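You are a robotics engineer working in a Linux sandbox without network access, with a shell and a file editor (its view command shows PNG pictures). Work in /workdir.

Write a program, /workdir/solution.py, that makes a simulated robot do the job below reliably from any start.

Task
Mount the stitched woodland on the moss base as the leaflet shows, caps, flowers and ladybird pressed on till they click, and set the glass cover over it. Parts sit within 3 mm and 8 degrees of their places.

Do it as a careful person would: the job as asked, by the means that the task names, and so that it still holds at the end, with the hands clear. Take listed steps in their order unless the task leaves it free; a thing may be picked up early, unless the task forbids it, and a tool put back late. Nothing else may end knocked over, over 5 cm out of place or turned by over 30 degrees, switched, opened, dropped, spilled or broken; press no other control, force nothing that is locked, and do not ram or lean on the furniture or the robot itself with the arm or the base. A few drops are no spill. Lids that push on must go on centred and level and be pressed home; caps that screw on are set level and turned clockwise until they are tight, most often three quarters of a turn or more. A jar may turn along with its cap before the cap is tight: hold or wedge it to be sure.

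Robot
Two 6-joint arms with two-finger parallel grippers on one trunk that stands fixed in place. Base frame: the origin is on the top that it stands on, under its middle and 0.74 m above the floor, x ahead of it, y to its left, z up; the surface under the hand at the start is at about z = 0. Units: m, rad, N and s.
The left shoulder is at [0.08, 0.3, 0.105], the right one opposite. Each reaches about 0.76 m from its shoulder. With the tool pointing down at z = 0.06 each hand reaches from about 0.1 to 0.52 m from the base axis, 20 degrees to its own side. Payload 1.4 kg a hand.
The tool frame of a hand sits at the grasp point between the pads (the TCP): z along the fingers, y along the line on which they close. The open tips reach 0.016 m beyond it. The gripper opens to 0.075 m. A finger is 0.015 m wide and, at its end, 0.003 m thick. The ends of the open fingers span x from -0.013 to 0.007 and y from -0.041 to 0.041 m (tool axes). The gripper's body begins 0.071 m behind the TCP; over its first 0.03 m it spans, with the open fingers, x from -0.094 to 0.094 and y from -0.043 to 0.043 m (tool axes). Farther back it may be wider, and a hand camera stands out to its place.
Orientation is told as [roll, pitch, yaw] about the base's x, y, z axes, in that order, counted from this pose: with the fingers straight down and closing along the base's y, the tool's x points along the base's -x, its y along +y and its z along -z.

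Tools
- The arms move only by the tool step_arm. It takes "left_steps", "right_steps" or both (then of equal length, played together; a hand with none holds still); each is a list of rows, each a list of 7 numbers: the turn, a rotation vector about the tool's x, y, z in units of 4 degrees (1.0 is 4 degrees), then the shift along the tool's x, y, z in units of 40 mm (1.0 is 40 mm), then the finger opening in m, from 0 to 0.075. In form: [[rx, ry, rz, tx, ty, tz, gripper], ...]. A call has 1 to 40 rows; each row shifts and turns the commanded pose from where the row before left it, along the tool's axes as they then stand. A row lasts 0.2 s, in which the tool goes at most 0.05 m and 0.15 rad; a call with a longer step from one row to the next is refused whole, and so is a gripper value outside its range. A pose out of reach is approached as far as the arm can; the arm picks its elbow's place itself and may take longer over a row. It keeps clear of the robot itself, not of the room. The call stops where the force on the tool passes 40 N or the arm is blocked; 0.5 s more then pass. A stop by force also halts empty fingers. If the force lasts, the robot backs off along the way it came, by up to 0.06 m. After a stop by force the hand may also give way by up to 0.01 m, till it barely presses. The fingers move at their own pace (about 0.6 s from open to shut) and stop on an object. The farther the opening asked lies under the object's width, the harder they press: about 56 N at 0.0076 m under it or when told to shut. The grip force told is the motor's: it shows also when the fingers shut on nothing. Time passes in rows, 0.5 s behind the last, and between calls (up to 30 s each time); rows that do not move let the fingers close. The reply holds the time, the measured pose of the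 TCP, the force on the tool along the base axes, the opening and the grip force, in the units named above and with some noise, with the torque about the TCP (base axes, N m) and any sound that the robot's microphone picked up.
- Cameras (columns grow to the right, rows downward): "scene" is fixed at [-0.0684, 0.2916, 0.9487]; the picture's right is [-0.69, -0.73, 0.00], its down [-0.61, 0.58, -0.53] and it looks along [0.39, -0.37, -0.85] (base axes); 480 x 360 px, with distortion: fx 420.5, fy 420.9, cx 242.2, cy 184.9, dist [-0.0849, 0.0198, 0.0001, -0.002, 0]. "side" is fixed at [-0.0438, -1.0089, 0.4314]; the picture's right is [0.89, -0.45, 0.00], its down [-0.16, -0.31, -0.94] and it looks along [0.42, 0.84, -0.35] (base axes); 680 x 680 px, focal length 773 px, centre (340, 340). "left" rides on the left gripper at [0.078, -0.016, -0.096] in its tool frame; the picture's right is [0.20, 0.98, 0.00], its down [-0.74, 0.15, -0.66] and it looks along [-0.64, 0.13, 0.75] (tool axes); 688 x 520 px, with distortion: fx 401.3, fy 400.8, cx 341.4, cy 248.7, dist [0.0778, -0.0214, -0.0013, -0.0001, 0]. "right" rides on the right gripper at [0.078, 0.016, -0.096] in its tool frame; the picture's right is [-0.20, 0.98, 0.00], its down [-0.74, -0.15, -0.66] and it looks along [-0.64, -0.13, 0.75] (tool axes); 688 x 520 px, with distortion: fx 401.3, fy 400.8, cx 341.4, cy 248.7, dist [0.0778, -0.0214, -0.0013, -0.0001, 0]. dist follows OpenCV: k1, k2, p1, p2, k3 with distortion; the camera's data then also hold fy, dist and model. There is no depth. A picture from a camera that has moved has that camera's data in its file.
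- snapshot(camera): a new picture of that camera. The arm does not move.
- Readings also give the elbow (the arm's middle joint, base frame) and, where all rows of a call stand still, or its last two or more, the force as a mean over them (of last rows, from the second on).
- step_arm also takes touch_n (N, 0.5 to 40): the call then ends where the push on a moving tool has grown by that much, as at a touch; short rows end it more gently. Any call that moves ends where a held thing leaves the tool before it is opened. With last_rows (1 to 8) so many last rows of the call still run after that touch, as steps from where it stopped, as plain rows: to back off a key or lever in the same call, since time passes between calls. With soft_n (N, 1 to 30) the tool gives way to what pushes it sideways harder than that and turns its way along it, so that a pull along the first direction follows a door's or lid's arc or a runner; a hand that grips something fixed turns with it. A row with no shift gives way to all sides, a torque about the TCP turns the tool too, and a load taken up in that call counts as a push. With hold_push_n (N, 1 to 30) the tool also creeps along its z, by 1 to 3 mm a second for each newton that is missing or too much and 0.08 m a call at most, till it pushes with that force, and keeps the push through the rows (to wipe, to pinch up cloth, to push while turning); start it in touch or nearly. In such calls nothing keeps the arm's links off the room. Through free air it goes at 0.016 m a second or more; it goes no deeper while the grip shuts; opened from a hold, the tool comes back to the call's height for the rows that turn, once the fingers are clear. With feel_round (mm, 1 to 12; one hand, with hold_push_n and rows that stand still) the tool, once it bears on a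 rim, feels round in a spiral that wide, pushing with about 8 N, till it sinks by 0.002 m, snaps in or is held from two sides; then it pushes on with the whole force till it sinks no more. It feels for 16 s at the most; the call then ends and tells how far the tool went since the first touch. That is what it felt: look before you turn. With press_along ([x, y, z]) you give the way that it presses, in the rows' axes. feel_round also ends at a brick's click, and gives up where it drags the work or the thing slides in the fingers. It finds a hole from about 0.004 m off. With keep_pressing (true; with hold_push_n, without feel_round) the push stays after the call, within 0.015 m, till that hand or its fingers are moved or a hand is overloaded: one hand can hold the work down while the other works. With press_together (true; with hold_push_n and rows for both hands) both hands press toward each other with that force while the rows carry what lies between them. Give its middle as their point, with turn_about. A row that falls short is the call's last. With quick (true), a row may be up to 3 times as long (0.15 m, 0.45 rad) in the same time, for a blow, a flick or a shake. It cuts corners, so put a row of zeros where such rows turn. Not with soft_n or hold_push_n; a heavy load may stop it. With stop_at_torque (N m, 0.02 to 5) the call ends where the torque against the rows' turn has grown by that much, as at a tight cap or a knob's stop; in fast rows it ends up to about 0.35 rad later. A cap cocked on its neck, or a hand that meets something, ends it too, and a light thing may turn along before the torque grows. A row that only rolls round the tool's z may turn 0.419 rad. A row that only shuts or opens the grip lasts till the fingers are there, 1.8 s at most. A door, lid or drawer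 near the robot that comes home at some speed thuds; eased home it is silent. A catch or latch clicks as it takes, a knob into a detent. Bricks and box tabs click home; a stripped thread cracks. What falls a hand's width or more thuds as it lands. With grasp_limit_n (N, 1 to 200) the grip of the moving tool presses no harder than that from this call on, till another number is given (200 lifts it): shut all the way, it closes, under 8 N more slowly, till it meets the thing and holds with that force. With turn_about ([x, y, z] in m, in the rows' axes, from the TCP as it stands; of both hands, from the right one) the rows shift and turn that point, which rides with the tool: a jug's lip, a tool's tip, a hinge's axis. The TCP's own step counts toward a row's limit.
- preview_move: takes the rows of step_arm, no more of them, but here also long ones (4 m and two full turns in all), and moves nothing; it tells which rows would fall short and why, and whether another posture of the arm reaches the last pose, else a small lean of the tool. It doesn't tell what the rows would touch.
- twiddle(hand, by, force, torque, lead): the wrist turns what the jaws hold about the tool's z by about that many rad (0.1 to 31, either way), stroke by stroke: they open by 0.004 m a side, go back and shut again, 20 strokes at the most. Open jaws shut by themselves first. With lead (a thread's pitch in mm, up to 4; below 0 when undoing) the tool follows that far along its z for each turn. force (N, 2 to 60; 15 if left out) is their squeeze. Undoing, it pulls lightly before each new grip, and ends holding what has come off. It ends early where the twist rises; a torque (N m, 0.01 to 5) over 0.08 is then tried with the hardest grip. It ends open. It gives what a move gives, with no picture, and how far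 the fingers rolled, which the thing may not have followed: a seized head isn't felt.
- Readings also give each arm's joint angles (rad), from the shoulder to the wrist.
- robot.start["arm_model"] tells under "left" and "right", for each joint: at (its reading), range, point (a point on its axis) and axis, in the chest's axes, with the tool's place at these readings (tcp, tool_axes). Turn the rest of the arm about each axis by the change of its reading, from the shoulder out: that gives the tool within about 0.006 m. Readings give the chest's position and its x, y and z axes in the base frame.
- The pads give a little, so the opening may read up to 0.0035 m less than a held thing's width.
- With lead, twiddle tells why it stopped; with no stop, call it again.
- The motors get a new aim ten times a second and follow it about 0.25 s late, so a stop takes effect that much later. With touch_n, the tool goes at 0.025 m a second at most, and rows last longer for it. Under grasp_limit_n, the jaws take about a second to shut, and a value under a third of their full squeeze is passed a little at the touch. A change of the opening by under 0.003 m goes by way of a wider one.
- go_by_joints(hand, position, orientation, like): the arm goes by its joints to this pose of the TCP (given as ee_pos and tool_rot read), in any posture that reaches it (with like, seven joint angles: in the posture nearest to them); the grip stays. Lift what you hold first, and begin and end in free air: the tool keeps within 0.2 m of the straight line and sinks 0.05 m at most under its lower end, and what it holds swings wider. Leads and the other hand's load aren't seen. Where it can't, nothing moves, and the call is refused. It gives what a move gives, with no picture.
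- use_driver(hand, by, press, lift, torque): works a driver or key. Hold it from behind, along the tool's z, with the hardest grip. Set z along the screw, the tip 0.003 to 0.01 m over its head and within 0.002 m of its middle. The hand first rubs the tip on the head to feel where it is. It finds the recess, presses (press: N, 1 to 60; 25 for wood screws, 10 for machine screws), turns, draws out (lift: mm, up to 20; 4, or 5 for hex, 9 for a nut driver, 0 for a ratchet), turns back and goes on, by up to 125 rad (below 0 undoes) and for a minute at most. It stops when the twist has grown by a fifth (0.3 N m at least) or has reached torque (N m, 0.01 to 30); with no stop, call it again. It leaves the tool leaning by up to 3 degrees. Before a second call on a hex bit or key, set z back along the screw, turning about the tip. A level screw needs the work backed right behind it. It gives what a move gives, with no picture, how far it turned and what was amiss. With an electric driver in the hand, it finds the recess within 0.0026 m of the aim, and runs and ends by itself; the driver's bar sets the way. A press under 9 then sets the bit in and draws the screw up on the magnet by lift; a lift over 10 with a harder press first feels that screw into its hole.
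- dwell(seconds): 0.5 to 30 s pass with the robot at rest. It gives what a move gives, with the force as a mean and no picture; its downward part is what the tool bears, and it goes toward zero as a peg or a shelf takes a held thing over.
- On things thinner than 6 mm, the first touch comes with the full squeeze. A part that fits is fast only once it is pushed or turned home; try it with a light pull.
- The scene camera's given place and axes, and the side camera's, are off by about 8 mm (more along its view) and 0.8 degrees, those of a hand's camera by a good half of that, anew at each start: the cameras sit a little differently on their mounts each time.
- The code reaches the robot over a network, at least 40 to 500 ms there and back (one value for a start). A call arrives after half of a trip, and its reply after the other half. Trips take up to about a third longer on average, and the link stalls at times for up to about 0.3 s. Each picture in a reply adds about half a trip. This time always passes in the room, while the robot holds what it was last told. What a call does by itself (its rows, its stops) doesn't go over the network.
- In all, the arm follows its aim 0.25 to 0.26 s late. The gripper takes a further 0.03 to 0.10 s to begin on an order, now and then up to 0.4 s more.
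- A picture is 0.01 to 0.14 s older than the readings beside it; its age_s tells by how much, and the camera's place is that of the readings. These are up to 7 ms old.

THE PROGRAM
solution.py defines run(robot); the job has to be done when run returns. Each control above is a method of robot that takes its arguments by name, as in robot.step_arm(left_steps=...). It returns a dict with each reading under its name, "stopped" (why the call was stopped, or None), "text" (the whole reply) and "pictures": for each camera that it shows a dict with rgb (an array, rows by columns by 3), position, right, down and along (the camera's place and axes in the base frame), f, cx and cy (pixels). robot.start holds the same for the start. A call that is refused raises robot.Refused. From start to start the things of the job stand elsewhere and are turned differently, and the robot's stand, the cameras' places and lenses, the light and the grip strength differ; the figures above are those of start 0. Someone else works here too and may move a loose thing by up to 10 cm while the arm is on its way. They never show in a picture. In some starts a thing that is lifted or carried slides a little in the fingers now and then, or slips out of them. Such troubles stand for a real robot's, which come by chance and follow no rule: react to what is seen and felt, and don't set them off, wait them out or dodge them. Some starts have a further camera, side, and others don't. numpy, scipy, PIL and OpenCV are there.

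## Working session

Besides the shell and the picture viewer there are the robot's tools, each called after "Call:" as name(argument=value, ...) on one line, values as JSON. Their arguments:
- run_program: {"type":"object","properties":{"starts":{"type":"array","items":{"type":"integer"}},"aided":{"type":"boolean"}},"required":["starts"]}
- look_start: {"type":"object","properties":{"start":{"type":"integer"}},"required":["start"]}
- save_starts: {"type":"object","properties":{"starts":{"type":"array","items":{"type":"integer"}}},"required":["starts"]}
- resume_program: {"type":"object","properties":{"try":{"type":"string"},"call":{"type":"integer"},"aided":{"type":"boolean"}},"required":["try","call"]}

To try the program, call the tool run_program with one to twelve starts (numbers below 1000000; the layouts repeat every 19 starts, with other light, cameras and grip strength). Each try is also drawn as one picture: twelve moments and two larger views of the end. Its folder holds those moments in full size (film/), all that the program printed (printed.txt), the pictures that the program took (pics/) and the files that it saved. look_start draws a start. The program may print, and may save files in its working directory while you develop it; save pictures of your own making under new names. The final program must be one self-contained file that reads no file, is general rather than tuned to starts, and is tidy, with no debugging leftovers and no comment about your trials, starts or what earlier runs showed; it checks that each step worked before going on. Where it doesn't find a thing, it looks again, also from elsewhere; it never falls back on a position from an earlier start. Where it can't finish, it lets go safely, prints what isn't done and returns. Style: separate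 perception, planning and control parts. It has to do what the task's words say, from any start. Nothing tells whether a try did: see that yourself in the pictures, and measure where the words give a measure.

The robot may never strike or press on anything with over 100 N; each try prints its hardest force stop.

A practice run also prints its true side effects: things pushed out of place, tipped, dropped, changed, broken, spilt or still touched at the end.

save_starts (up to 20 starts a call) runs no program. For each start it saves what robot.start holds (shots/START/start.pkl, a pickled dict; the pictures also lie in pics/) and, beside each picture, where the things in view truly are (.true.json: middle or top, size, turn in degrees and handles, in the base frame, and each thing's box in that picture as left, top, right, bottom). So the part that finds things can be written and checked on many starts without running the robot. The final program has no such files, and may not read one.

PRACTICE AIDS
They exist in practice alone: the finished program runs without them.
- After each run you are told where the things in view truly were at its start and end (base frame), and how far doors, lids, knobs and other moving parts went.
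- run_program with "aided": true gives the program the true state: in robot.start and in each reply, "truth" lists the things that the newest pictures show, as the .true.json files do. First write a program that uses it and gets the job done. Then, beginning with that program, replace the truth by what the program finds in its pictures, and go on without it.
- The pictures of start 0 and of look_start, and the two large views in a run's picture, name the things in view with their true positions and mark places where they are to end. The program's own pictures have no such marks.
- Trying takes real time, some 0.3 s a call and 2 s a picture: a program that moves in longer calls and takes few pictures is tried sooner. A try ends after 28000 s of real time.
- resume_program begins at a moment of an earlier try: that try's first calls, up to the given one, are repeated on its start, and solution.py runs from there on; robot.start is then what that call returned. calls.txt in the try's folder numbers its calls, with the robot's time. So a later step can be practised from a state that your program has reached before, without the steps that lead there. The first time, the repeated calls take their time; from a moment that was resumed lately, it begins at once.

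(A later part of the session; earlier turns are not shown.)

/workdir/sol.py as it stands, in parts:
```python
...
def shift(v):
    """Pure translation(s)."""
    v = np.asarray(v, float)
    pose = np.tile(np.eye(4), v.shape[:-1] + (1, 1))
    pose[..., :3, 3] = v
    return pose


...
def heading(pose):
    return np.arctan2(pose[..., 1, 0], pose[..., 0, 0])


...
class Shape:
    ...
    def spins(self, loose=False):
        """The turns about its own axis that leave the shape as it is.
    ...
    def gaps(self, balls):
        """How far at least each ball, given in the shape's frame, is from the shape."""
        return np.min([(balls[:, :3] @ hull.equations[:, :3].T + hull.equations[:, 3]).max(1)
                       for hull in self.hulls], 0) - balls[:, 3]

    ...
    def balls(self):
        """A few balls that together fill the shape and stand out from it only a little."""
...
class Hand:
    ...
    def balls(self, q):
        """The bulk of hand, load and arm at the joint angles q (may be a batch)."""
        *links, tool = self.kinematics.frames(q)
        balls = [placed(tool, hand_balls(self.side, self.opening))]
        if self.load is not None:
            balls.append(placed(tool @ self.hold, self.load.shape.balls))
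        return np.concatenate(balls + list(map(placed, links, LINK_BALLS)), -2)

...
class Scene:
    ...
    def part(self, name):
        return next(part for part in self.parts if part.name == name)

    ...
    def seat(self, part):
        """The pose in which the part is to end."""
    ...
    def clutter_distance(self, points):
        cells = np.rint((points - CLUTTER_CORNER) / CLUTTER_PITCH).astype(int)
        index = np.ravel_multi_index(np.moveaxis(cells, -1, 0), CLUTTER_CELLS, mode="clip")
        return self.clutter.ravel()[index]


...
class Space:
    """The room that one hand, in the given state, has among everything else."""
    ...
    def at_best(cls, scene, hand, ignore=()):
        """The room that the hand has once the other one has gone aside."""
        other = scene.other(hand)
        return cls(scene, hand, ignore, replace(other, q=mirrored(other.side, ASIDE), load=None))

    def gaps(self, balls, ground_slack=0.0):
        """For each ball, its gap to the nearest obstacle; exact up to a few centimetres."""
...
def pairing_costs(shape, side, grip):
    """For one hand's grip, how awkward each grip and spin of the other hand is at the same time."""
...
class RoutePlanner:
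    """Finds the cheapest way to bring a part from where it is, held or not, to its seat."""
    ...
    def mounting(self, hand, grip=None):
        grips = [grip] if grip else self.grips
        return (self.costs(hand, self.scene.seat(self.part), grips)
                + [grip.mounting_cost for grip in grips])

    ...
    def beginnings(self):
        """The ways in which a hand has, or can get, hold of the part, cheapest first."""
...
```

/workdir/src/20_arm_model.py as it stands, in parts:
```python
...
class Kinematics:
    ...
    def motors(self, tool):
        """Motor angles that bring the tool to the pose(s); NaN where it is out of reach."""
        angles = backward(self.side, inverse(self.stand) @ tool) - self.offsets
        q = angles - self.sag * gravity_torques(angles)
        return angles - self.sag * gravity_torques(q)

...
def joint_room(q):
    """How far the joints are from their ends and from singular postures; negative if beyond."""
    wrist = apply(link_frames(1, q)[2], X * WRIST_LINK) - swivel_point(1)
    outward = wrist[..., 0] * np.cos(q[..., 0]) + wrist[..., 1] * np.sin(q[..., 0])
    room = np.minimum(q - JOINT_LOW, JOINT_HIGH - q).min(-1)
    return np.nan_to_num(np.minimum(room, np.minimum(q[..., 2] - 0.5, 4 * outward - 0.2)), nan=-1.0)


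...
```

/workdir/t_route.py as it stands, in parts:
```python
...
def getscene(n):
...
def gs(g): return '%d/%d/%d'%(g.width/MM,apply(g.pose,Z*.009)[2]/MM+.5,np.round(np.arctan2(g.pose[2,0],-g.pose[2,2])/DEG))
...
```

View /workdir/v/a.png

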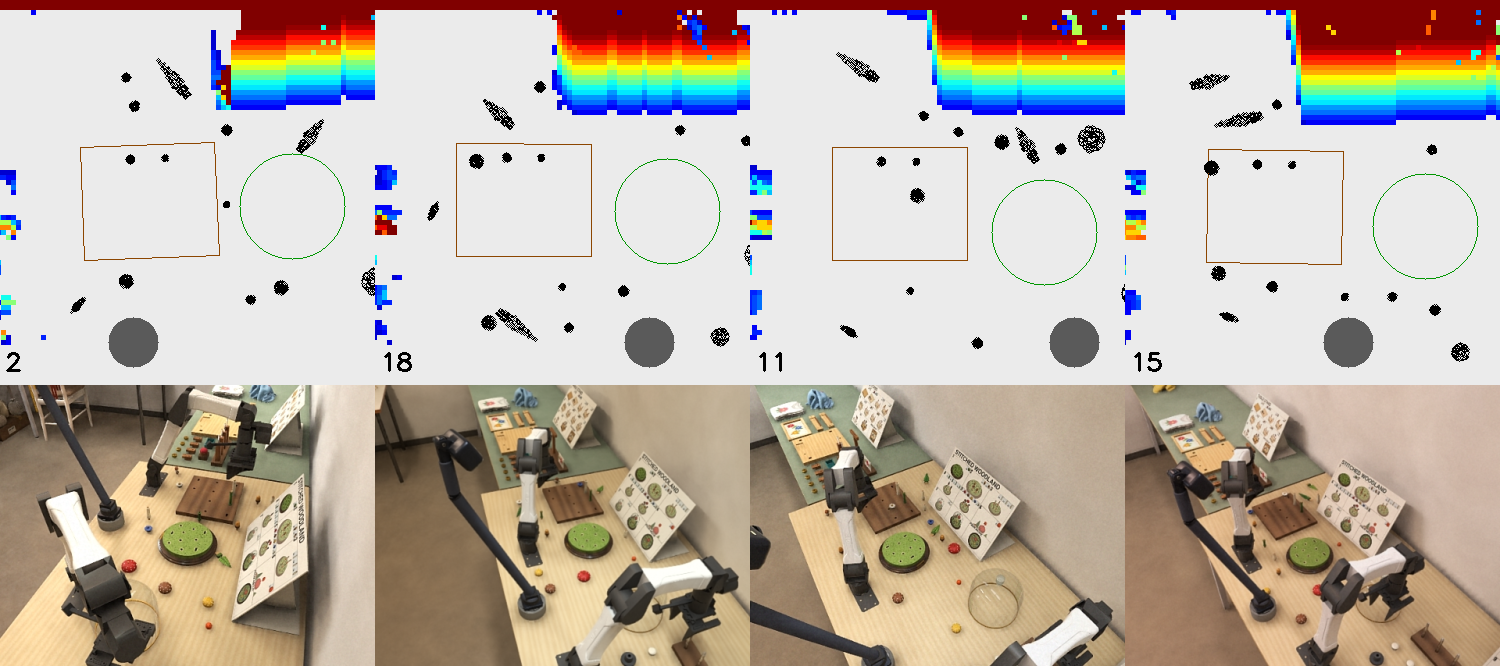

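```bash
cd /workdir && cat src/30_kit.py src/52_surroundings.py
```

```text
# =============================================================================================
# Models: the kit
# =============================================================================================

# The base's frame lies on the moss, x to the right and y to the back as seen from its name plate.
BASE_HEIGHT, PLINTH_HEIGHT, HOLDER_HEIGHT = 0.034, 0.018, 0.018
BASE_RADIUS, MOSS_RADIUS, COVER_RADIUS = 0.106, 0.089, 0.090
SOCKETS = MM * np.array([[-47.9, 7.8, 0], [-53.4, -41.9, 0], [2.5, 32.1, 0], [-20.8, -20.7, 0],
                         [19.9, -19.3, 0], [61.4, -2.1, 0], [44.0, -52.9, 0], [-42.8, 51.5, 0],
                         [46.6, 44.5, 0], [-8.0, -59.3, 0]])
FIRST_SLOT = 7
HOLDER_SIZE = np.array([0.226, 0.270])
PEG_LENGTH = 12 * MM

MATERIALS = ("other", "table", "holder", "base", "robot", "knob", "brass", "wood", "stalk", "stem",
             "collar", "dark frond", "light frond", "nut", "husk", "shell", "snail", "red", "brown",
             "yellow", "ladybird", "calyx", "white", "blue")
MATERIAL = {name: index for index, name in enumerate(MATERIALS)}
OTHER, TABLE, HOLDER, BASE, ROBOT = range(5)


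def lathe(material, *profile):
    """A convex, round piece from (radius, z) pairs in mm."""
    angles = np.arange(24) * np.pi / 12
    return MATERIAL[material], MM * np.array([[r * np.cos(a), r * np.sin(a), z]
                                              for r, z in profile for a in angles])


def slab(material, *corners):
    """A convex piece from (x, y, z) corners in mm, mirrored in y."""
    return MATERIAL[material], MM * np.array([[x, s * y, z] for x, y, z in corners for s in (1, -1)])


def block(material, *corners):
    """A convex piece from (x, y, z) corners in mm, mirrored in x and y."""
    return slab(material, *[(s * x, y, z) for x, y, z in corners for s in (1, -1)])


def dome(material, radius, wall, height):
    return lathe(material, (radius, 0), *[(radius * np.cos(a), wall + (height - wall) * np.sin(a))
                                          for a in np.linspace(0, np.pi / 2, 7)])


@dataclass(eq=False)
class Shape:
    """A stack of convex pieces (material, corners); its frame is at its foot, with z up."""
    kind: str
    pieces: list

    @cached_property
    def corners(self):
        return np.vstack([corners for _, corners in self.pieces])

    @cached_property
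    def height(self):
        return self.corners[:, 2].max()

    @property
    def middle(self):
        return Z * self.height / 2

    @property
    def has_peg(self):
        return self.pieces[0][0] == MATERIAL["wood"]

    @property
    def is_round(self):
        return self.kind not in ("fern", "snail")

    @property
    def snaps_on(self):
        return self.kind in ("cap", "flower", "ladybird")

    @property
    def entry(self):
        """How far above its seat the shape begins to engage."""
        return PEG_LENGTH if self.has_peg else MM * {"ladybird": 4, "cover": 16}.get(self.kind, 7)

    @property
    def lift(self):
        """The step up from its seat to where the shape is clear."""
        return Z * (0.145 if self.kind == "cover" else 0.026 if self.has_peg else 0.018)

    @property
    def roughness(self):
        """How far the true outline strays from the modelled one."""
        return MM * {"fern": 3, "flower": 2, "snail": 2}.get(self.kind, 1.3)

    @property
    def weight(self):
        """In N, as far as the arms feel it."""
        return 4.2 if self.kind == "cover" else 0.0

    @cached_property
    def without_peg(self):
        return Shape(self.kind, self.pieces[self.has_peg:])

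    @cached_property
    def rests(self):
        """The ways in which the shape can rest on level ground, the upright one first."""
        tilts = {"fern": [0, 93], "snail": [0, 90, -90], "acorn": [0, 92], "stalk": [0, 93],
                 "stem": [0, 90], "cover": [0], "flower": [0, 66, 170]}.get(self.kind, [0, 90, 180])
        turns = turn_x(np.array(tilts) * DEG)
        return shift(-Z * apply(turns, self.corners)[..., 2:].min(1)) @ turns

    def spins(self, loose=False):
        """The turns about its own axis that leave the shape as it is.

        With loose, also those that closing fingers undo.
        """
        if self.is_round:
            return turn_z(np.arange(24) * np.pi / 12)
        slack = np.array([0, -7, 7, -14, 14] if loose else [0]) * DEG
        return turn_z(np.r_[slack, slack + np.pi] if self.kind == "fern" else slack)

    def nearest_alike(self, seat, pose):
        """Of the poses in which the shape looks as it does at the seat, the nearest to the pose."""
        if self.is_round:
            upright = turn_onto(pose[:3, 2], seat[:3, 2]) @ pose
            return seat @ turn_z(heading(inverse(seat) @ upright))
        return max(seat @ self.spins(), key=lambda alike: alike[:3, 0] @ pose[:3, 0])

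    @cached_property
    def hulls(self):
        return [ConvexHull(corners) for _, corners in self.pieces]

    @cached_property
    def skin(self):
        """Points all over the surface."""
        faces = np.vstack([hull.points[hull.simplices] for hull in self.hulls])
        return np.linspace(faces, np.roll(faces, 1, 1), 12).reshape(-1, 3)

    def gaps(self, balls):
        """How far at least each ball, given in the shape's frame, is from the shape."""
        return np.min([(balls[:, :3] @ hull.equations[:, :3].T + hull.equations[:, 3]).max(1)
                       for hull in self.hulls], 0) - balls[:, 3]

    @cached_property
    def balls(self):
        """A few balls that together fill the shape and stand out from it only a little."""
        balls = []
        for (_, corners), hull in zip(self.pieces, self.hulls):
            pitch = max(1.5 * MM, (hull.volume / 900) ** (1 / 3))
            axes = [np.linspace(low, high, 2 * int((high - low) / pitch / 2) + 3)
                    for low, high in zip(corners.min(0), corners.max(0))]
            points = np.vstack([np.stack(np.meshgrid(*axes), -1).reshape(-1, 3), corners])
            depth = -(points @ hull.equations[:, :3].T + hull.equations[:, 3]).max(1)
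            points, radii = points[depth > -1e-6], depth[depth > -1e-6] + 0.6 * pitch
            covers = cdist(points, points) < radii[:, None] + 0.6 * pitch
            while covers.size:
                best = covers.sum(1).argmax()
                balls.append([*points[best], radii[best]])
                covers = covers[:, ~covers[best]]
        return np.array(balls)


ROUND_PEG = lathe("wood", (3, 0), (4, 1), (4, 12))
FLAT_PEG = block("wood", (6.2, 1.8, 0), (7, 2.5, 0.8), (7, 2.5, 12))


def stud(height):
    return lathe("wood", (3, height - 7), (3, height - 1), (2.1, height))


def stalk_shape(height):
    return Shape("stalk", [ROUND_PEG, lathe("stalk", (8.3, 12), (8.5, 14), (8.2, 17), (6.7, 25)),
                           lathe("stalk", (6.7, 25), (6.5, height - 7)), stud(height)])


def stem_shape(height):
    return Shape("stem", [ROUND_PEG, lathe("stem", (7, 12), (7, 15), (4.9, 18)),
                          lathe("stem", (4.9, 18), (4.9, height - 11)),
                          lathe("stem", (4.9, height - 11), (6.6, height - 8.7), (6.6, height - 7)),
                          stud(height)])


def fern_shape(frond, height):
    return Shape("fern", [
        FLAT_PEG,
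        block("collar", (8.2, 4.2, 12), (10, 4.4, 13.7), (8.4, 6, 13.7), (10, 4.4, 22.6),
              (8.4, 6, 22.6), (8.2, 4.2, 24.3)),
        block(frond, (2.5, 2, 24.3), (12, 0.5, 28.5), (8, 2.5, 31), (15, 0.5, 35),
              (2.5, 2.3, height - 6), (1, 1, height))])


def acorn_shape():
    return Shape("acorn", [ROUND_PEG, lathe("husk", (6.2, 12), (9.7, 17), (9.7, 24)),
                           lathe("nut", (8.4, 24), (8.4, 32), (6.3, 38.8), (1.2, 42))])


def snail_shape():
    return Shape("snail", [
        FLAT_PEG,
        slab("snail", (-20, 0.5, 14), (-14, 2, 12), (-13, 4.5, 14.7), (-10, 2, 18), (0, 4, 12),
             (0, 7, 15.3), (4, 3, 19), (14, 3, 12), (14, 5.6, 15.3), (15, 2.5, 18), (20, 1.5, 15.3)),
        slab("shell", (-11.7, 3.5, 26), (-10.8, 3.5, 30), (-8, 3.5, 33.7), (-3.5, 3.3, 35.8),
             (2, 3.3, 34.8), (5.8, 3.3, 31.3), (7.3, 3.3, 27.5), (-1, 3.3, 20), (-4.5, 3.5, 19),
             (-8.5, 3.5, 19.8), (-11, 3.5, 22.3), (-7, 6.7, 23), (-7, 6.7, 29), (0, 6.7, 31),
             (3, 6.7, 27))])


def cap_shape(colour, radius, height, *more):
    return Shape("cap", [dome(colour, radius, 8, height), *more])


def flower_shape(colour):
    return Shape("flower", [lathe("calyx", (8.7, 0), (12, 10.5)),
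                            lathe(colour, (12, 10.5), (14.3, 12.5), (11, 14.5), (3.5, 17))])


def ladybird_shape():
    return Shape("ladybird", [lathe("ladybird", (9, 0), (9, 7.5), (7.6, 10.3), (4.5, 12.6),
                                    (0, 13.3))])


def cover_shape():
    return Shape("cover", [dome("other", 95, 90, 148),
                           lathe("knob", (9, 156), (13.5, 160), (13.5, 177), (8, 181))])


@dataclass(eq=False)
class Part:
    name: str
    shape: Shape
    seat: object = None              # a socket's index, or the name of the part it is pressed on
    pose: np.ndarray = None
    mounted: bool = False
    clicked: bool = False
    mishaps: tuple = ()              # the poses of both tools at each time that it gave trouble

    @property
    def failures(self):
        return len(self.mishaps)

    @property
    def middle(self):
        return apply(self.pose, self.shape.middle)


def make_kit():
    """The parts in the order of the leaflet."""
    return [Part("inner acorn", acorn_shape(), 3), Part("outer acorn", acorn_shape(), 6),
            Part("snail", snail_shape(), 9),
            Part("short stalk", stalk_shape(45), 4), Part("medium stalk", stalk_shape(65), 0),
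            Part("tall stalk", stalk_shape(87), 2),
            Part("tall fern", fern_shape("dark frond", 99), 7),
            Part("short fern", fern_shape("light frond", 81), 8),
            Part("short stem", stem_shape(53), 1), Part("tall stem", stem_shape(79), 5),
            Part("yellow cap", cap_shape("yellow", 17, 17.5), "short stalk"),
            Part("white flower", flower_shape("white"), "short stem"),
            Part("brown cap", cap_shape("brown", 21, 20), "medium stalk"),
            Part("blue flower", flower_shape("blue"), "tall stem"),
            Part("red cap", cap_shape("red", 26, 23, lathe("brass", (2.2, 23), (2.2, 26.2), (1.4, 27))),
                 "tall stalk"),
            Part("ladybird", ladybird_shape(), "red cap"),
            Part("cover", cover_shape())]


# =============================================================================================
# Perception: the base, the holder and what else stands about
# =============================================================================================

FARTHEST = 0.72                      # the arms stay within this distance ahead


def is_within_reach(points):
    return ((points[:, 0] > 0) & (points[:, 0] < FARTHEST)
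            & (norm(abs(points) - 0.3 * Y, axis=1) < 0.8))


def material_votes(views, points, material):
    """For each point, in how many views it lies on the material, and in how many on other ground."""
    hits, misses = np.zeros((2,) + points.shape[:-1], np.float32)
    for view in views:
        seen = view.material_at(view.project(points))
        hits += seen == material
        misses += (seen < ROBOT) & (seen != material)
    return hits, misses


def guess_place(views, material, height, radius):
    """The rough middle of the large thing that is of the material; None if it does not show."""
    pitch = 8 * MM
    grid = square_grid(0.9, pitch)[:, 100:200] + Z * height
    hits, misses = material_votes(views, grid, material)
    disc = (norm(square_grid(radius, pitch), axis=-1) <= radius).astype(np.float32)
    score = cv2.filter2D((hits - misses) / (hits + misses + 0.5), -1, disc / disc.sum())
    return grid.reshape(-1, 3)[score.argmax()] if score.max() > 0.25 else None


def find_holder(views):
    """The pose of the board in which the tall parts stand; None if there is none."""
    near = guess_place(views, HOLDER, HOLDER_HEIGHT, 0.13)
    if near is None:
        return None
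    grid = square_grid(0.22, 2 * MM) + near
    inside = np.ones(grid.shape[:2], bool)
    for points in (grid, grid * [1, 1, 0]):
        hits, misses = material_votes(views, points, HOLDER)
        inside &= hits > 4 * misses
    inside = cv2.morphologyEx(inside.astype(np.uint8), cv2.MORPH_OPEN, np.ones((5, 5)))
    _, labels, stats, _ = cv2.connectedComponentsWithStats(inside)
    if len(stats) < 2:
        return None
    points = grid[labels == 1 + stats[1:, cv2.CC_STAT_AREA].argmax()][:, :2]
    middle, size, angle = cv2.minAreaRect((points / MM).astype(np.float32))
    return shift(np.r_[middle, 0] * MM) @ turn_z((angle + 90 * (size[0] > size[1])) * DEG)


def table_cells():
    indices = np.moveaxis(np.indices(CLUTTER_CELLS[:2] + (1,))[..., 0], 0, -1)
    return CLUTTER_CORNER + CLUTTER_PITCH * indices


def unknown_clutter():
    """Heights that things at the back of the table are not expected to pass."""
    return np.interp(table_cells()[..., 0], [0.46, 0.6, FARTHEST - 0.01, FARTHEST],
                     [0, 0.19, 0.27, 0.45])


def map_clutter(views):
    """Heights up to which each cell of the table may be taken by things that are not of the kit.

    A point is free if the cameras have seen the table or the kit through it.
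    """
    cells = table_cells()
    heights = np.zeros(CLUTTER_CELLS[:2])
    x, y = cells[..., 0], cells[..., 1]
    taken = (x > 0.04) & ((x > 0.115) | (abs(y) > 0.42))
    levels = np.r_[0.01:0.06:0.01, 0.06:0.31:0.02]
    for level, above in zip(levels, levels[1:]):
        points = cells[taken] + Z * level
        through, blocked = np.zeros((2, len(points)))
        for view in views:
            seen = view.material_at(view.project(points))
            downward = view.eye[2] - level > 0.25 * norm(points - view.eye, axis=1)
            through += (seen != OTHER) & (seen != ROBOT) & downward
            blocked += seen == OTHER
        taken[taken] = through < 1 + (blocked > 3)
        heights[taken] = above
    return np.where(x > FARTHEST, 0.45, np.minimum(heights, leaflet_slope(heights > 0)))


def leaflet_slope(taken):
    """Limits to the heights of cells: what covers much of the table is a leaflet, and leans back."""
    large = cv2.morphologyEx(taken.astype(np.uint8), cv2.MORPH_OPEN, np.ones((13, 1))) > 0
    large &= np.arange(len(taken))[:, None] * CLUTTER_PITCH + CLUTTER_CORNER[0] > 0.42
    return np.where(large, 0.01 + 1.5 * CLUTTER_PITCH * np.cumsum(large, 0), np.inf)


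MOSS_PITCH = 0.5 * MM


def moss_picture(view, pose, base, half, materials=(OTHER, TABLE, HOLDER, BASE)):
    """The pattern of the moss as seen from straight above, and where nothing hides it."""
    grid = square_grid(half, MOSS_PITCH)
    pixels = view.project(apply(base, grid), pose)
    grey = np.log(sample(view.rgb[..., 1], pixels).astype(np.float32) + 16)
    shown = np.isin(view.material_at(pixels), materials) & (norm(grid, axis=-1) < half)
    shown = cv2.erode(shown.astype(np.float32), np.ones((5, 5)))
    mean = cv2.blur(grey * shown, (15, 15)) / np.maximum(cv2.blur(shown, (15, 15)), 1e-3)
    return (grey - mean) * shown, shown


def learn_moss(calibration):
    """A picture of the empty moss in the base's frame, from the steepest views of it."""
    base, pictures = calibration.base, []
    for view, seen, pixels in sorted(calibration.sockets,
                                     key=lambda s: -unit(s[0].eye - base[:3, 3])[2])[:12]:
        pose = resect(view, apply(base, SOCKETS[seen]), pixels, 1.0)
        pictures.append(moss_picture(view, pose, base, MOSS_RADIUS))
    grey, shown = (np.array(column, np.float32) for column in zip(*pictures))
    return grey.sum(0) / np.maximum(shown.sum(0), 1)


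def match_moss(view, base, moss):
    """The camera's pose according to the moss's pattern, given the base's; None without a match."""
    pose, half = view.pose, 14
    for search in (10, 3):
        grey, shown = moss_picture(view, pose, base, MOSS_RADIUS)
        padded, points, moves = np.pad(moss, search), [], []
        for i, j in itertools.product(range(half + 2, len(moss) - half, 18), repeat=2):
            patch = np.s_[i - half:i + half + 1, j - half:j + half + 1]
            window = np.s_[i - half:i + half + 2 * search + 1, j - half:j + half + 2 * search + 1]
            if shown[patch].mean() > 0.6:
                score, move = best_match(padded[window], grey[patch])
                if score > 0.55:
                    points.append([j - len(moss) // 2, i - len(moss) // 2, 0])
                    moves.append([*move, 0])
        if len(points) < 8:
            return None
        pixels = view.project(apply(base, np.multiply(points, MOSS_PITCH)), pose)
        points = apply(base, np.add(points, moves) * MOSS_PITCH)
        pose = resect(view, points, pixels, 2.0)
    agreeing = norm(view.project(points, pose) - pixels, axis=1) < 1
    return pose if agreeing.sum() >= 8 and agreeing.mean() > 0.6 else None


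def refind_base(view, near, moss):
    """The rough pose of a base whose middle is near the point, at any heading; None if unseen."""
    grey = cv2.pyrDown(moss_picture(view, view.pose, shift(near), MOSS_RADIUS + 0.025, BASE)[0])
    disc = norm(square_grid(MOSS_RADIUS, MOSS_PITCH), axis=-1) < MOSS_RADIUS - 5 * MM
    template, matches = cv2.pyrDown(moss * disc), []
    for angle in np.arange(0, 360, 1.5):
        rotation = cv2.getRotationMatrix2D((len(template) // 2,) * 2, -angle, 1)
        score, move = best_match(grey, cv2.warpAffine(template, rotation, template.shape))
        matches.append((score, shift(near + np.r_[move, 0] * 2 * MOSS_PITCH) @ turn_z(angle * DEG)))
    score, pose = max(matches, key=lambda match: match[0])
    return pose if score > 0.2 else None


def may_show_base(view, pose):
    """Whether the view shows the base, or what stands before it, all round the moss's edge."""
    edge = apply(pose, turn_z(np.arange(36) * np.pi / 18)[:, :3, 0] * MOSS_RADIUS)
    seen = view.material_at(view.project(edge))
    return np.sum(seen < BASE) < 0.2 * np.sum(seen == BASE)


def locate_base(view, guess, moss):
    """The pose of the base, which is within some 2 cm of the guess; None if it is not there."""
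    guess = shift([*guess[:2, 3], BASE_HEIGHT]) @ turn_z(heading(guess))
    camera = match_moss(view, guess, moss)
    if camera is None:
        guess = refind_base(view, guess[:3, 3], moss)
        camera = None if guess is None else match_moss(view, guess, moss)
    return None if camera is None else view.pose @ inverse(camera) @ guess
```

```bash
cd /workdir && cat > t_ho.py <<'EOF'
from t_route import *
for a in sys.argv[1:]:
    n,nm=a.split(':');S=getscene(int(n));p=S.part(nm.replace('_',' '))
    for o in S.parts[:S.parts.index(p)]: o.pose=S.seat(o)
    P=RoutePlanner(S,p,np.random.default_rng(0));R=P.beginnings();print(a,[(r.hand.name[0],gs(r.grip),round(r.cost,1)) for r in R[:6]])
    for h in S.hands.values():
        m=P.mounting(h);print(' mount',h.name,[(gs(P.grips[k]),m[k].round(1).item()) for k in np.argsort(m) if m[k]<np.inf])
    r=R[0];t=pairing_costs(p.shape,r.hand.side,r.grip).min(1)
    for k in np.argsort(t)[:40:2]:
        if t[k]<np.inf:
            b=pairing_costs(p.shape,-r.hand.side,P.grips[k]).min(1);bb=b+P.mounting(r.hand);print('   take',gs(P.grips[k]),t[k].round(1),'back',gs(P.grips[bb.argmin()]),bb.min().round(1),end=';')
    print()
EOF
timeout 300 python3 t_ho.py 2:tall_fern 12:tall_fern | sed 's/np.float64//g'
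```

```text
2:tall_fern [('l', '20/15/-100', (2.7)), ('l', '20/15/-110', (3.0))]
 mount left [('5/50/-20', 1.7), ('5/81/-20', 1.8), ('5/38/-20', 1.9), ('5/50/-30', 2.2), ('5/50/-10', 2.4), ('5/38/-30', 2.4), ('5/50/-40', 3.2), ('5/38/-40', 3.6), ('5/50/-50', 4.6), ('5/38/-50', 5.2), ('12/18/-40', 6.4), ('5/50/-60', 6.6), ('12/18/-50', 8.6), ('5/81/-30', 22.1), ('5/81/-40', 22.7), ('5/81/-50', 23.6), ('5/81/-60', 24.8), ('5/81/-70', 26.5)]
 mount right []
   take 5/81/20 0.6 back 5/38/-110 inf;   take 5/81/0 0.6 back 5/38/-110 inf;   take 5/81/-10 0.6 back 5/38/-110 inf;   take 5/81/-40 0.6 back 5/38/-110 inf;   take 5/81/40 0.6 back 5/38/-110 inf;   take 5/81/50 0.6 back 5/38/-110 inf;   take 5/81/-70 0.7 back 5/38/-110 inf;   take 5/81/60 0.7 back 5/38/-110 inf;   take 5/81/-100 0.8 back 5/38/-110 inf;   take 5/50/-40 0.8 back 5/38/-110 inf;   take 5/50/-50 0.9 back 5/38/-110 inf;   take 5/81/-110 0.9 back 5/38/-110 inf;   take 5/50/0 0.9 back 5/38/-110 inf;   take 5/50/-60 0.9 back 5/38/-110 inf;   take 5/81/80 1.0 back 5/38/-110 inf;   take 5/50/-70 1.0 back 5/38/-110 inf;   take 5/50/40 1.2 back 5/38/-110 inf;   take 5/38/-30 1.3 back 5/38/-110 inf;   take 5/38/-10 1.4 back 5/38/-110 inf;   take 5/38/0 1.5 back 5/38/-110 inf;
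12:tall_fern [('l', '20/15/-100', (1.3)), ('l', '20/15/100', (1.4)), ('l', '20/18/100', (1.4)), ('l', '20/15/-110', (1.5)), ('l', '20/15/90', (1.6)), ('l', '20/18/90', (1.7))]
 mount left [('5/38/-10', 1.1), ('5/50/-10', 1.2), ('5/38/0', 1.3), ('5/81/-10', 1.6), ('5/50/-20', 1.6), ('5/81/-20', 1.6), ('5/50/0', 1.7), ('5/38/-20', 1.7), ('5/81/0', 2.4), ('5/50/-30', 2.5), ('5/81/-30', 22.0), ('5/81/-40', 22.7), ('5/81/-50', 23.8), ('5/81/-60', 25.2)]
 mount right []
   take 5/81/20 0.6 back 5/38/-110 inf;   take 5/81/0 0.6 back 5/38/-110 inf;   take 5/81/-10 0.6 back 5/38/-110 inf;   take 5/81/-40 0.6 back 5/38/-110 inf;   take 5/81/40 0.6 back 5/38/-110 inf;   take 5/81/50 0.6 back 5/38/-110 inf;   take 5/81/-70 0.7 back 5/38/-110 inf;   take 5/81/60 0.7 back 5/38/-110 inf;   take 5/81/-100 0.8 back 5/38/-110 inf;   take 5/50/-40 0.8 back 5/38/-110 inf;   take 5/50/-50 0.9 back 5/38/-110 inf;   take 5/81/-110 0.9 back 5/38/-110 inf;   take 5/50/0 0.9 back 5/38/-110 inf;   take 5/50/-60 0.9 back 5/38/-110 inf;   take 5/81/80 1.0 back 5/38/-110 inf;   take 5/50/-70 1.0 back 5/38/-110 inf;   take 5/50/40 1.2 back 5/38/-110 inf;   take 5/38/-30 1.3 back 5/38/-110 inf;   take 5/38/-10 1.4 back 5/38/-110 inf;   take 5/38/0 1.5 back 5/38/-110 inf;
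```

```bash
cd /workdir && cat > t_ho.py <<'EOF'
from t_route import *
for a in sys.argv[1:]:
    n,nm=a.split(':');S=getscene(int(n));p=S.part(nm.replace('_',' '))
    for o in S.parts[:S.parts.index(p)]: o.pose=S.seat(o)
    P=RoutePlanner(S,p,np.random.default_rng(0));R=P.beginnings();print(a,S.seat(p)[:3,3].round(3),heading(S.base)/DEG,[(r.hand.name[0],gs(r.grip),round(r.cost,1)) for r in R[:6]])
    r=R[0];t0=time.process_time();t=pairing_costs(p.shape,r.hand.side,r.grip).min(1);print([gs(P.grips[k]) for k in np.flatnonzero(t<np.inf)])
    for k in np.argsort(t):
        if t[k]<np.inf:
            b=pairing_costs(p.shape,-r.hand.side,P.grips[k]).min(1);bb=b+P.mounting(r.hand)
            if bb.min()<np.inf: print('   take',gs(P.grips[k]),t[k].round(1),'back',gs(P.grips[bb.argmin()]),bb.min().round(1),end=';')
    print(time.process_time()-t0)
    h=S.hands['right'];sp=Space.at_best(S,h,[p]);out=[]
    for g in P.grips:
      if g.mounting_cost<10:
        T=S.seat(p)@p.shape.spins()@g.pose
        q=h.kinematics.motors(np.stack([T,T@g.retreat,shift(p.shape.lift)@T],1));room=joint_room(q).min(1)
        for j in np.flatnonzero(room>-.1):
            b=replace(h,opening=g.width+7*MM).balls(q[j]);G=sp.gaps(b,4*MM);print('  r',gs(g),'room %.2f gap %.0f (%d) clutter %.0f'%(room[j],G.min()/MM,G.min(0).argmin(),(S.clutter_distance(b[...,:3])-b[...,3]).min()/MM),end=';')
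    print()
EOF
timeout 300 python3 t_ho.py 2:tall_fern 12:tall_fern 12:short_fern | sed 's/np.float64//g'
```

```text
2:tall_fern [0.382 0.025 0.022] -88.46094060967272 [('l', '20/15/-100', (2.7)), ('l', '20/15/-110', (3.0))]
['5/38/-70', '5/38/-60', '5/38/-50', '5/38/-40', '5/38/-30', '5/38/-20', '5/38/-10', '5/38/0', '5/38/10', '5/38/20', '5/38/30', '5/50/-100', '5/50/-90', '5/50/-80', '5/50/-70', '5/50/-60', '5/50/-50', '5/50/-40', '5/50/-30', '5/50/-20', '5/50/-10', '5/50/0', '5/50/10', '5/50/20', '5/50/30', '5/50/40', '5/50/50', '5/50/60', '5/50/70', '5/81/-125', '5/81/-110', '5/81/-100', '5/81/-90', '5/81/-80', '5/81/-70', '5/81/-60', '5/81/-50', '5/81/-40', '5/81/-30', '5/81/-20', '5/81/-10', '5/81/0', '5/81/10', '5/81/20', '5/81/30', '5/81/40', '5/81/50', '5/81/60', '5/81/70', '5/81/80', '5/81/90', '5/2/-160', '5/2/180', '29/37/-125', '29/37/-110', '29/37/-100', '29/37/-90', '29/37/-80', '29/37/-70', '29/37/-60', '29/37/-50', '29/37/-40', '29/37/-30', '29/37/-20', '29/37/0', '29/37/10', '29/37/20', '29/37/30', '29/37/40', '29/37/50', '29/37/60', '29/37/70', '29/37/80']
   take 5/50/-80 1.2 back 5/81/-40 24.7;   take 5/50/50 1.5 back 5/81/-70 28.0;   take 5/50/-90 1.6 back 5/81/-30 23.5;   take 5/2/180 1.9 back 5/50/-20 2.2;   take 5/50/60 2.0 back 5/81/-50 25.4;   take 5/2/-160 2.5 back 5/50/-20 2.2;   take 5/50/-100 2.5 back 5/81/-20 3.0;   take 5/50/70 2.6 back 5/81/-40 23.8;   take 5/38/-70 2.7 back 5/81/-50 25.6;   take 29/37/60 3.8 back 5/81/-70 27.6;   take 29/37/70 3.9 back 5/50/-60 9.9;   take 29/37/-125 3.9 back 5/81/-20 2.4;   take 29/37/80 4.1 back 5/81/-20 2.6;   take 29/37/-110 4.5 back 5/81/-20 2.5;   take 29/37/-90 4.6 back 5/81/-20 3.1;   take 29/37/-100 4.7 back 5/81/-20 2.6;1.1833346279999999
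  r 5/38/-90 room 0.29 gap -49 (62) clutter -19;  r 5/38/-80 room 0.37 gap -37 (62) clutter -10;  r 5/38/-70 room 0.49 gap -19 (62) clutter 1;  r 5/38/-60 room 0.64 gap -15 (14) clutter 1;  r 5/38/-50 room 0.81 gap -13 (17) clutter 1;  r 5/38/-40 room 0.62 gap -8 (63) clutter -8;  r 5/38/-30 room 0.39 gap -8 (63) clutter -8;  r 5/38/-20 room 0.12 gap -10 (63) clutter -10;  r 5/38/30 room -0.08 gap -16 (36) clutter -9;  r 5/38/40 room -0.09 gap -13 (38) clutter -9;  r 5/50/-90 room 0.31 gap -49 (62) clutter -10;  r 5/50/-80 room 0.37 gap -31 (62) clutter -9;  r 5/50/-70 room 0.50 gap -15 (14) clutter 1;  r 5/50/-60 room 0.65 gap -13 (14) clutter 1;  r 5/50/-50 room 0.81 gap -6 (14) clutter 1;  r 5/50/-40 room 0.58 gap -8 (63) clutter -8;  r 5/50/-30 room 0.35 gap -8 (63) clutter -8;  r 5/50/-20 room 0.06 gap -10 (63) clutter -10;  r 5/50/30 room -0.08 gap -12 (36) clutter -9;  r 5/50/40 room -0.09 gap -12 (36) clutter -9;  r 5/81/-20 room 0.01 gap -16 (63) clutter -16;  r 5/81/30 room -0.08 gap -9 (63) clutter -9;  r 5/81/40 room -0.09 gap -4 (34) clutter 1;  r 12/18/-90 room 0.21 gap -66 (62) clutter -19;  r 12/18/-80 room 0.36 gap -45 (62) clutter -10;  r 12/18/-70 room 0.48 gap -28 (62) clutter -9;  r 12/18/-60 room 0.64 gap -15 (18) clutter -9;  r 12/18/-50 room 0.80 gap -15 (17) clutter -8;  r 12/18/-40 room 0.67 gap -16 (17) clutter -8;  r 12/18/30 room -0.08 gap -17 (36) clutter -9;  r 12/18/40 room -0.09 gap -17 (38) clutter -10;
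12:tall_fern [0.359 0.213 0.022] 170.21966965994298 [('l', '20/15/-100', (1.3)), ('l', '20/15/100', (1.4)), ('l', '20/18/100', (1.4)), ('l', '20/15/-110', (1.5)), ('l', '20/15/90', (1.6)), ('l', '20/18/90', (1.7))]
['5/38/-70', '5/38/-60', '5/38/-50', '5/38/-40', '5/38/-30', '5/38/-20', '5/38/-10', '5/38/0', '5/38/10', '5/38/20', '5/38/30', '5/50/-100', '5/50/-90', '5/50/-80', '5/50/-70', '5/50/-60', '5/50/-50', '5/50/-40', '5/50/-30', '5/50/-20', '5/50/-10', '5/50/0', '5/50/10', '5/50/20', '5/50/30', '5/50/40', '5/50/50', '5/50/60', '5/50/70', '5/81/-125', '5/81/-110', '5/81/-100', '5/81/-90', '5/81/-80', '5/81/-70', '5/81/-60', '5/81/-50', '5/81/-40', '5/81/-30', '5/81/-20', '5/81/-10', '5/81/0', '5/81/10', '5/81/20', '5/81/30', '5/81/40', '5/81/50', '5/81/60', '5/81/70', '5/81/80', '5/81/90', '5/2/-160', '5/2/180', '29/37/-125', '29/37/-110', '29/37/-100', '29/37/-90', '29/37/-80', '29/37/-70', '29/37/-60', '29/37/-50', '29/37/-40', '29/37/-30', '29/37/-20', '29/37/0', '29/37/10', '29/37/20', '29/37/30', '29/37/40', '29/37/50', '29/37/60', '29/37/70', '29/37/80']
   take 5/50/-80 1.2 back 5/81/-40 24.7;   take 5/50/-90 1.6 back 5/81/0 5.4;   take 5/2/180 1.9 back 5/50/-10 1.7;   take 5/50/60 2.0 back 5/81/-50 25.6;   take 5/2/-160 2.5 back 5/50/-10 1.7;   take 5/50/-100 2.5 back 5/81/-20 2.8;   take 5/50/70 2.6 back 5/81/-40 23.9;   take 5/38/-70 2.7 back 5/81/-50 25.7;   take 29/37/70 3.9 back 5/81/-60 26.0;   take 29/37/-125 3.9 back 5/81/-10 2.2;   take 29/37/80 4.1 back 5/50/-10 2.3;   take 29/37/-110 4.5 back 5/81/-10 2.3;   take 29/37/-90 4.6 back 5/81/-10 2.6;   take 29/37/-100 4.7 back 5/81/-10 2.4;1.1366590319999998
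  r 20/15/-100 room -0.06 gap -93 (62) clutter 112;
12:short_fern [0.272 0.235 0.022] 170.21966965994298 [('l', '20/15/-100', (2.9))]
['5/38/-70', '5/38/-60', '5/38/-50', '5/38/-40', '5/38/-30', '5/38/-20', '5/38/-10', '5/38/0', '5/38/10', '5/38/20', '5/38/30', '5/50/-100', '5/50/-90', '5/50/-80', '5/50/-70', '5/50/-60', '5/50/-50', '5/50/-40', '5/50/-30', '5/50/-20', '5/50/-10', '5/50/0', '5/50/10', '5/50/20', '5/50/30', '5/50/40', '5/50/50', '5/50/60', '5/50/70', '5/63/-110', '5/63/-100', '5/63/-90', '5/63/-80', '5/63/-70', '5/63/-60', '5/63/-50', '5/63/-40', '5/63/-30', '5/63/-20', '5/63/-10', '5/63/0', '5/63/10', '5/63/20', '5/63/30', '5/63/40', '5/63/50', '5/63/60', '5/63/70', '5/63/80', '5/2/-160', '5/2/180', '29/37/-125', '29/37/-110', '29/37/-100', '29/37/-90', '29/37/-80', '29/37/-70', '29/37/-60', '29/37/-50', '29/37/-40', '29/37/-30', '29/37/-20', '29/37/0', '29/37/10', '29/37/20', '29/37/30', '29/37/40', '29/37/50', '29/37/60', '29/37/70', '29/37/80']
   take 5/2/180 1.9 back 5/63/-10 2.0;   take 5/2/-160 2.5 back 5/63/-10 2.0;   take 29/37/-125 3.9 back 5/63/-10 2.3;   take 29/37/80 4.1 back 5/63/-10 2.5;   take 29/37/-110 4.5 back 5/63/-10 2.4;   take 29/37/-100 4.7 back 5/63/-10 2.5;1.1013141479999997
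```

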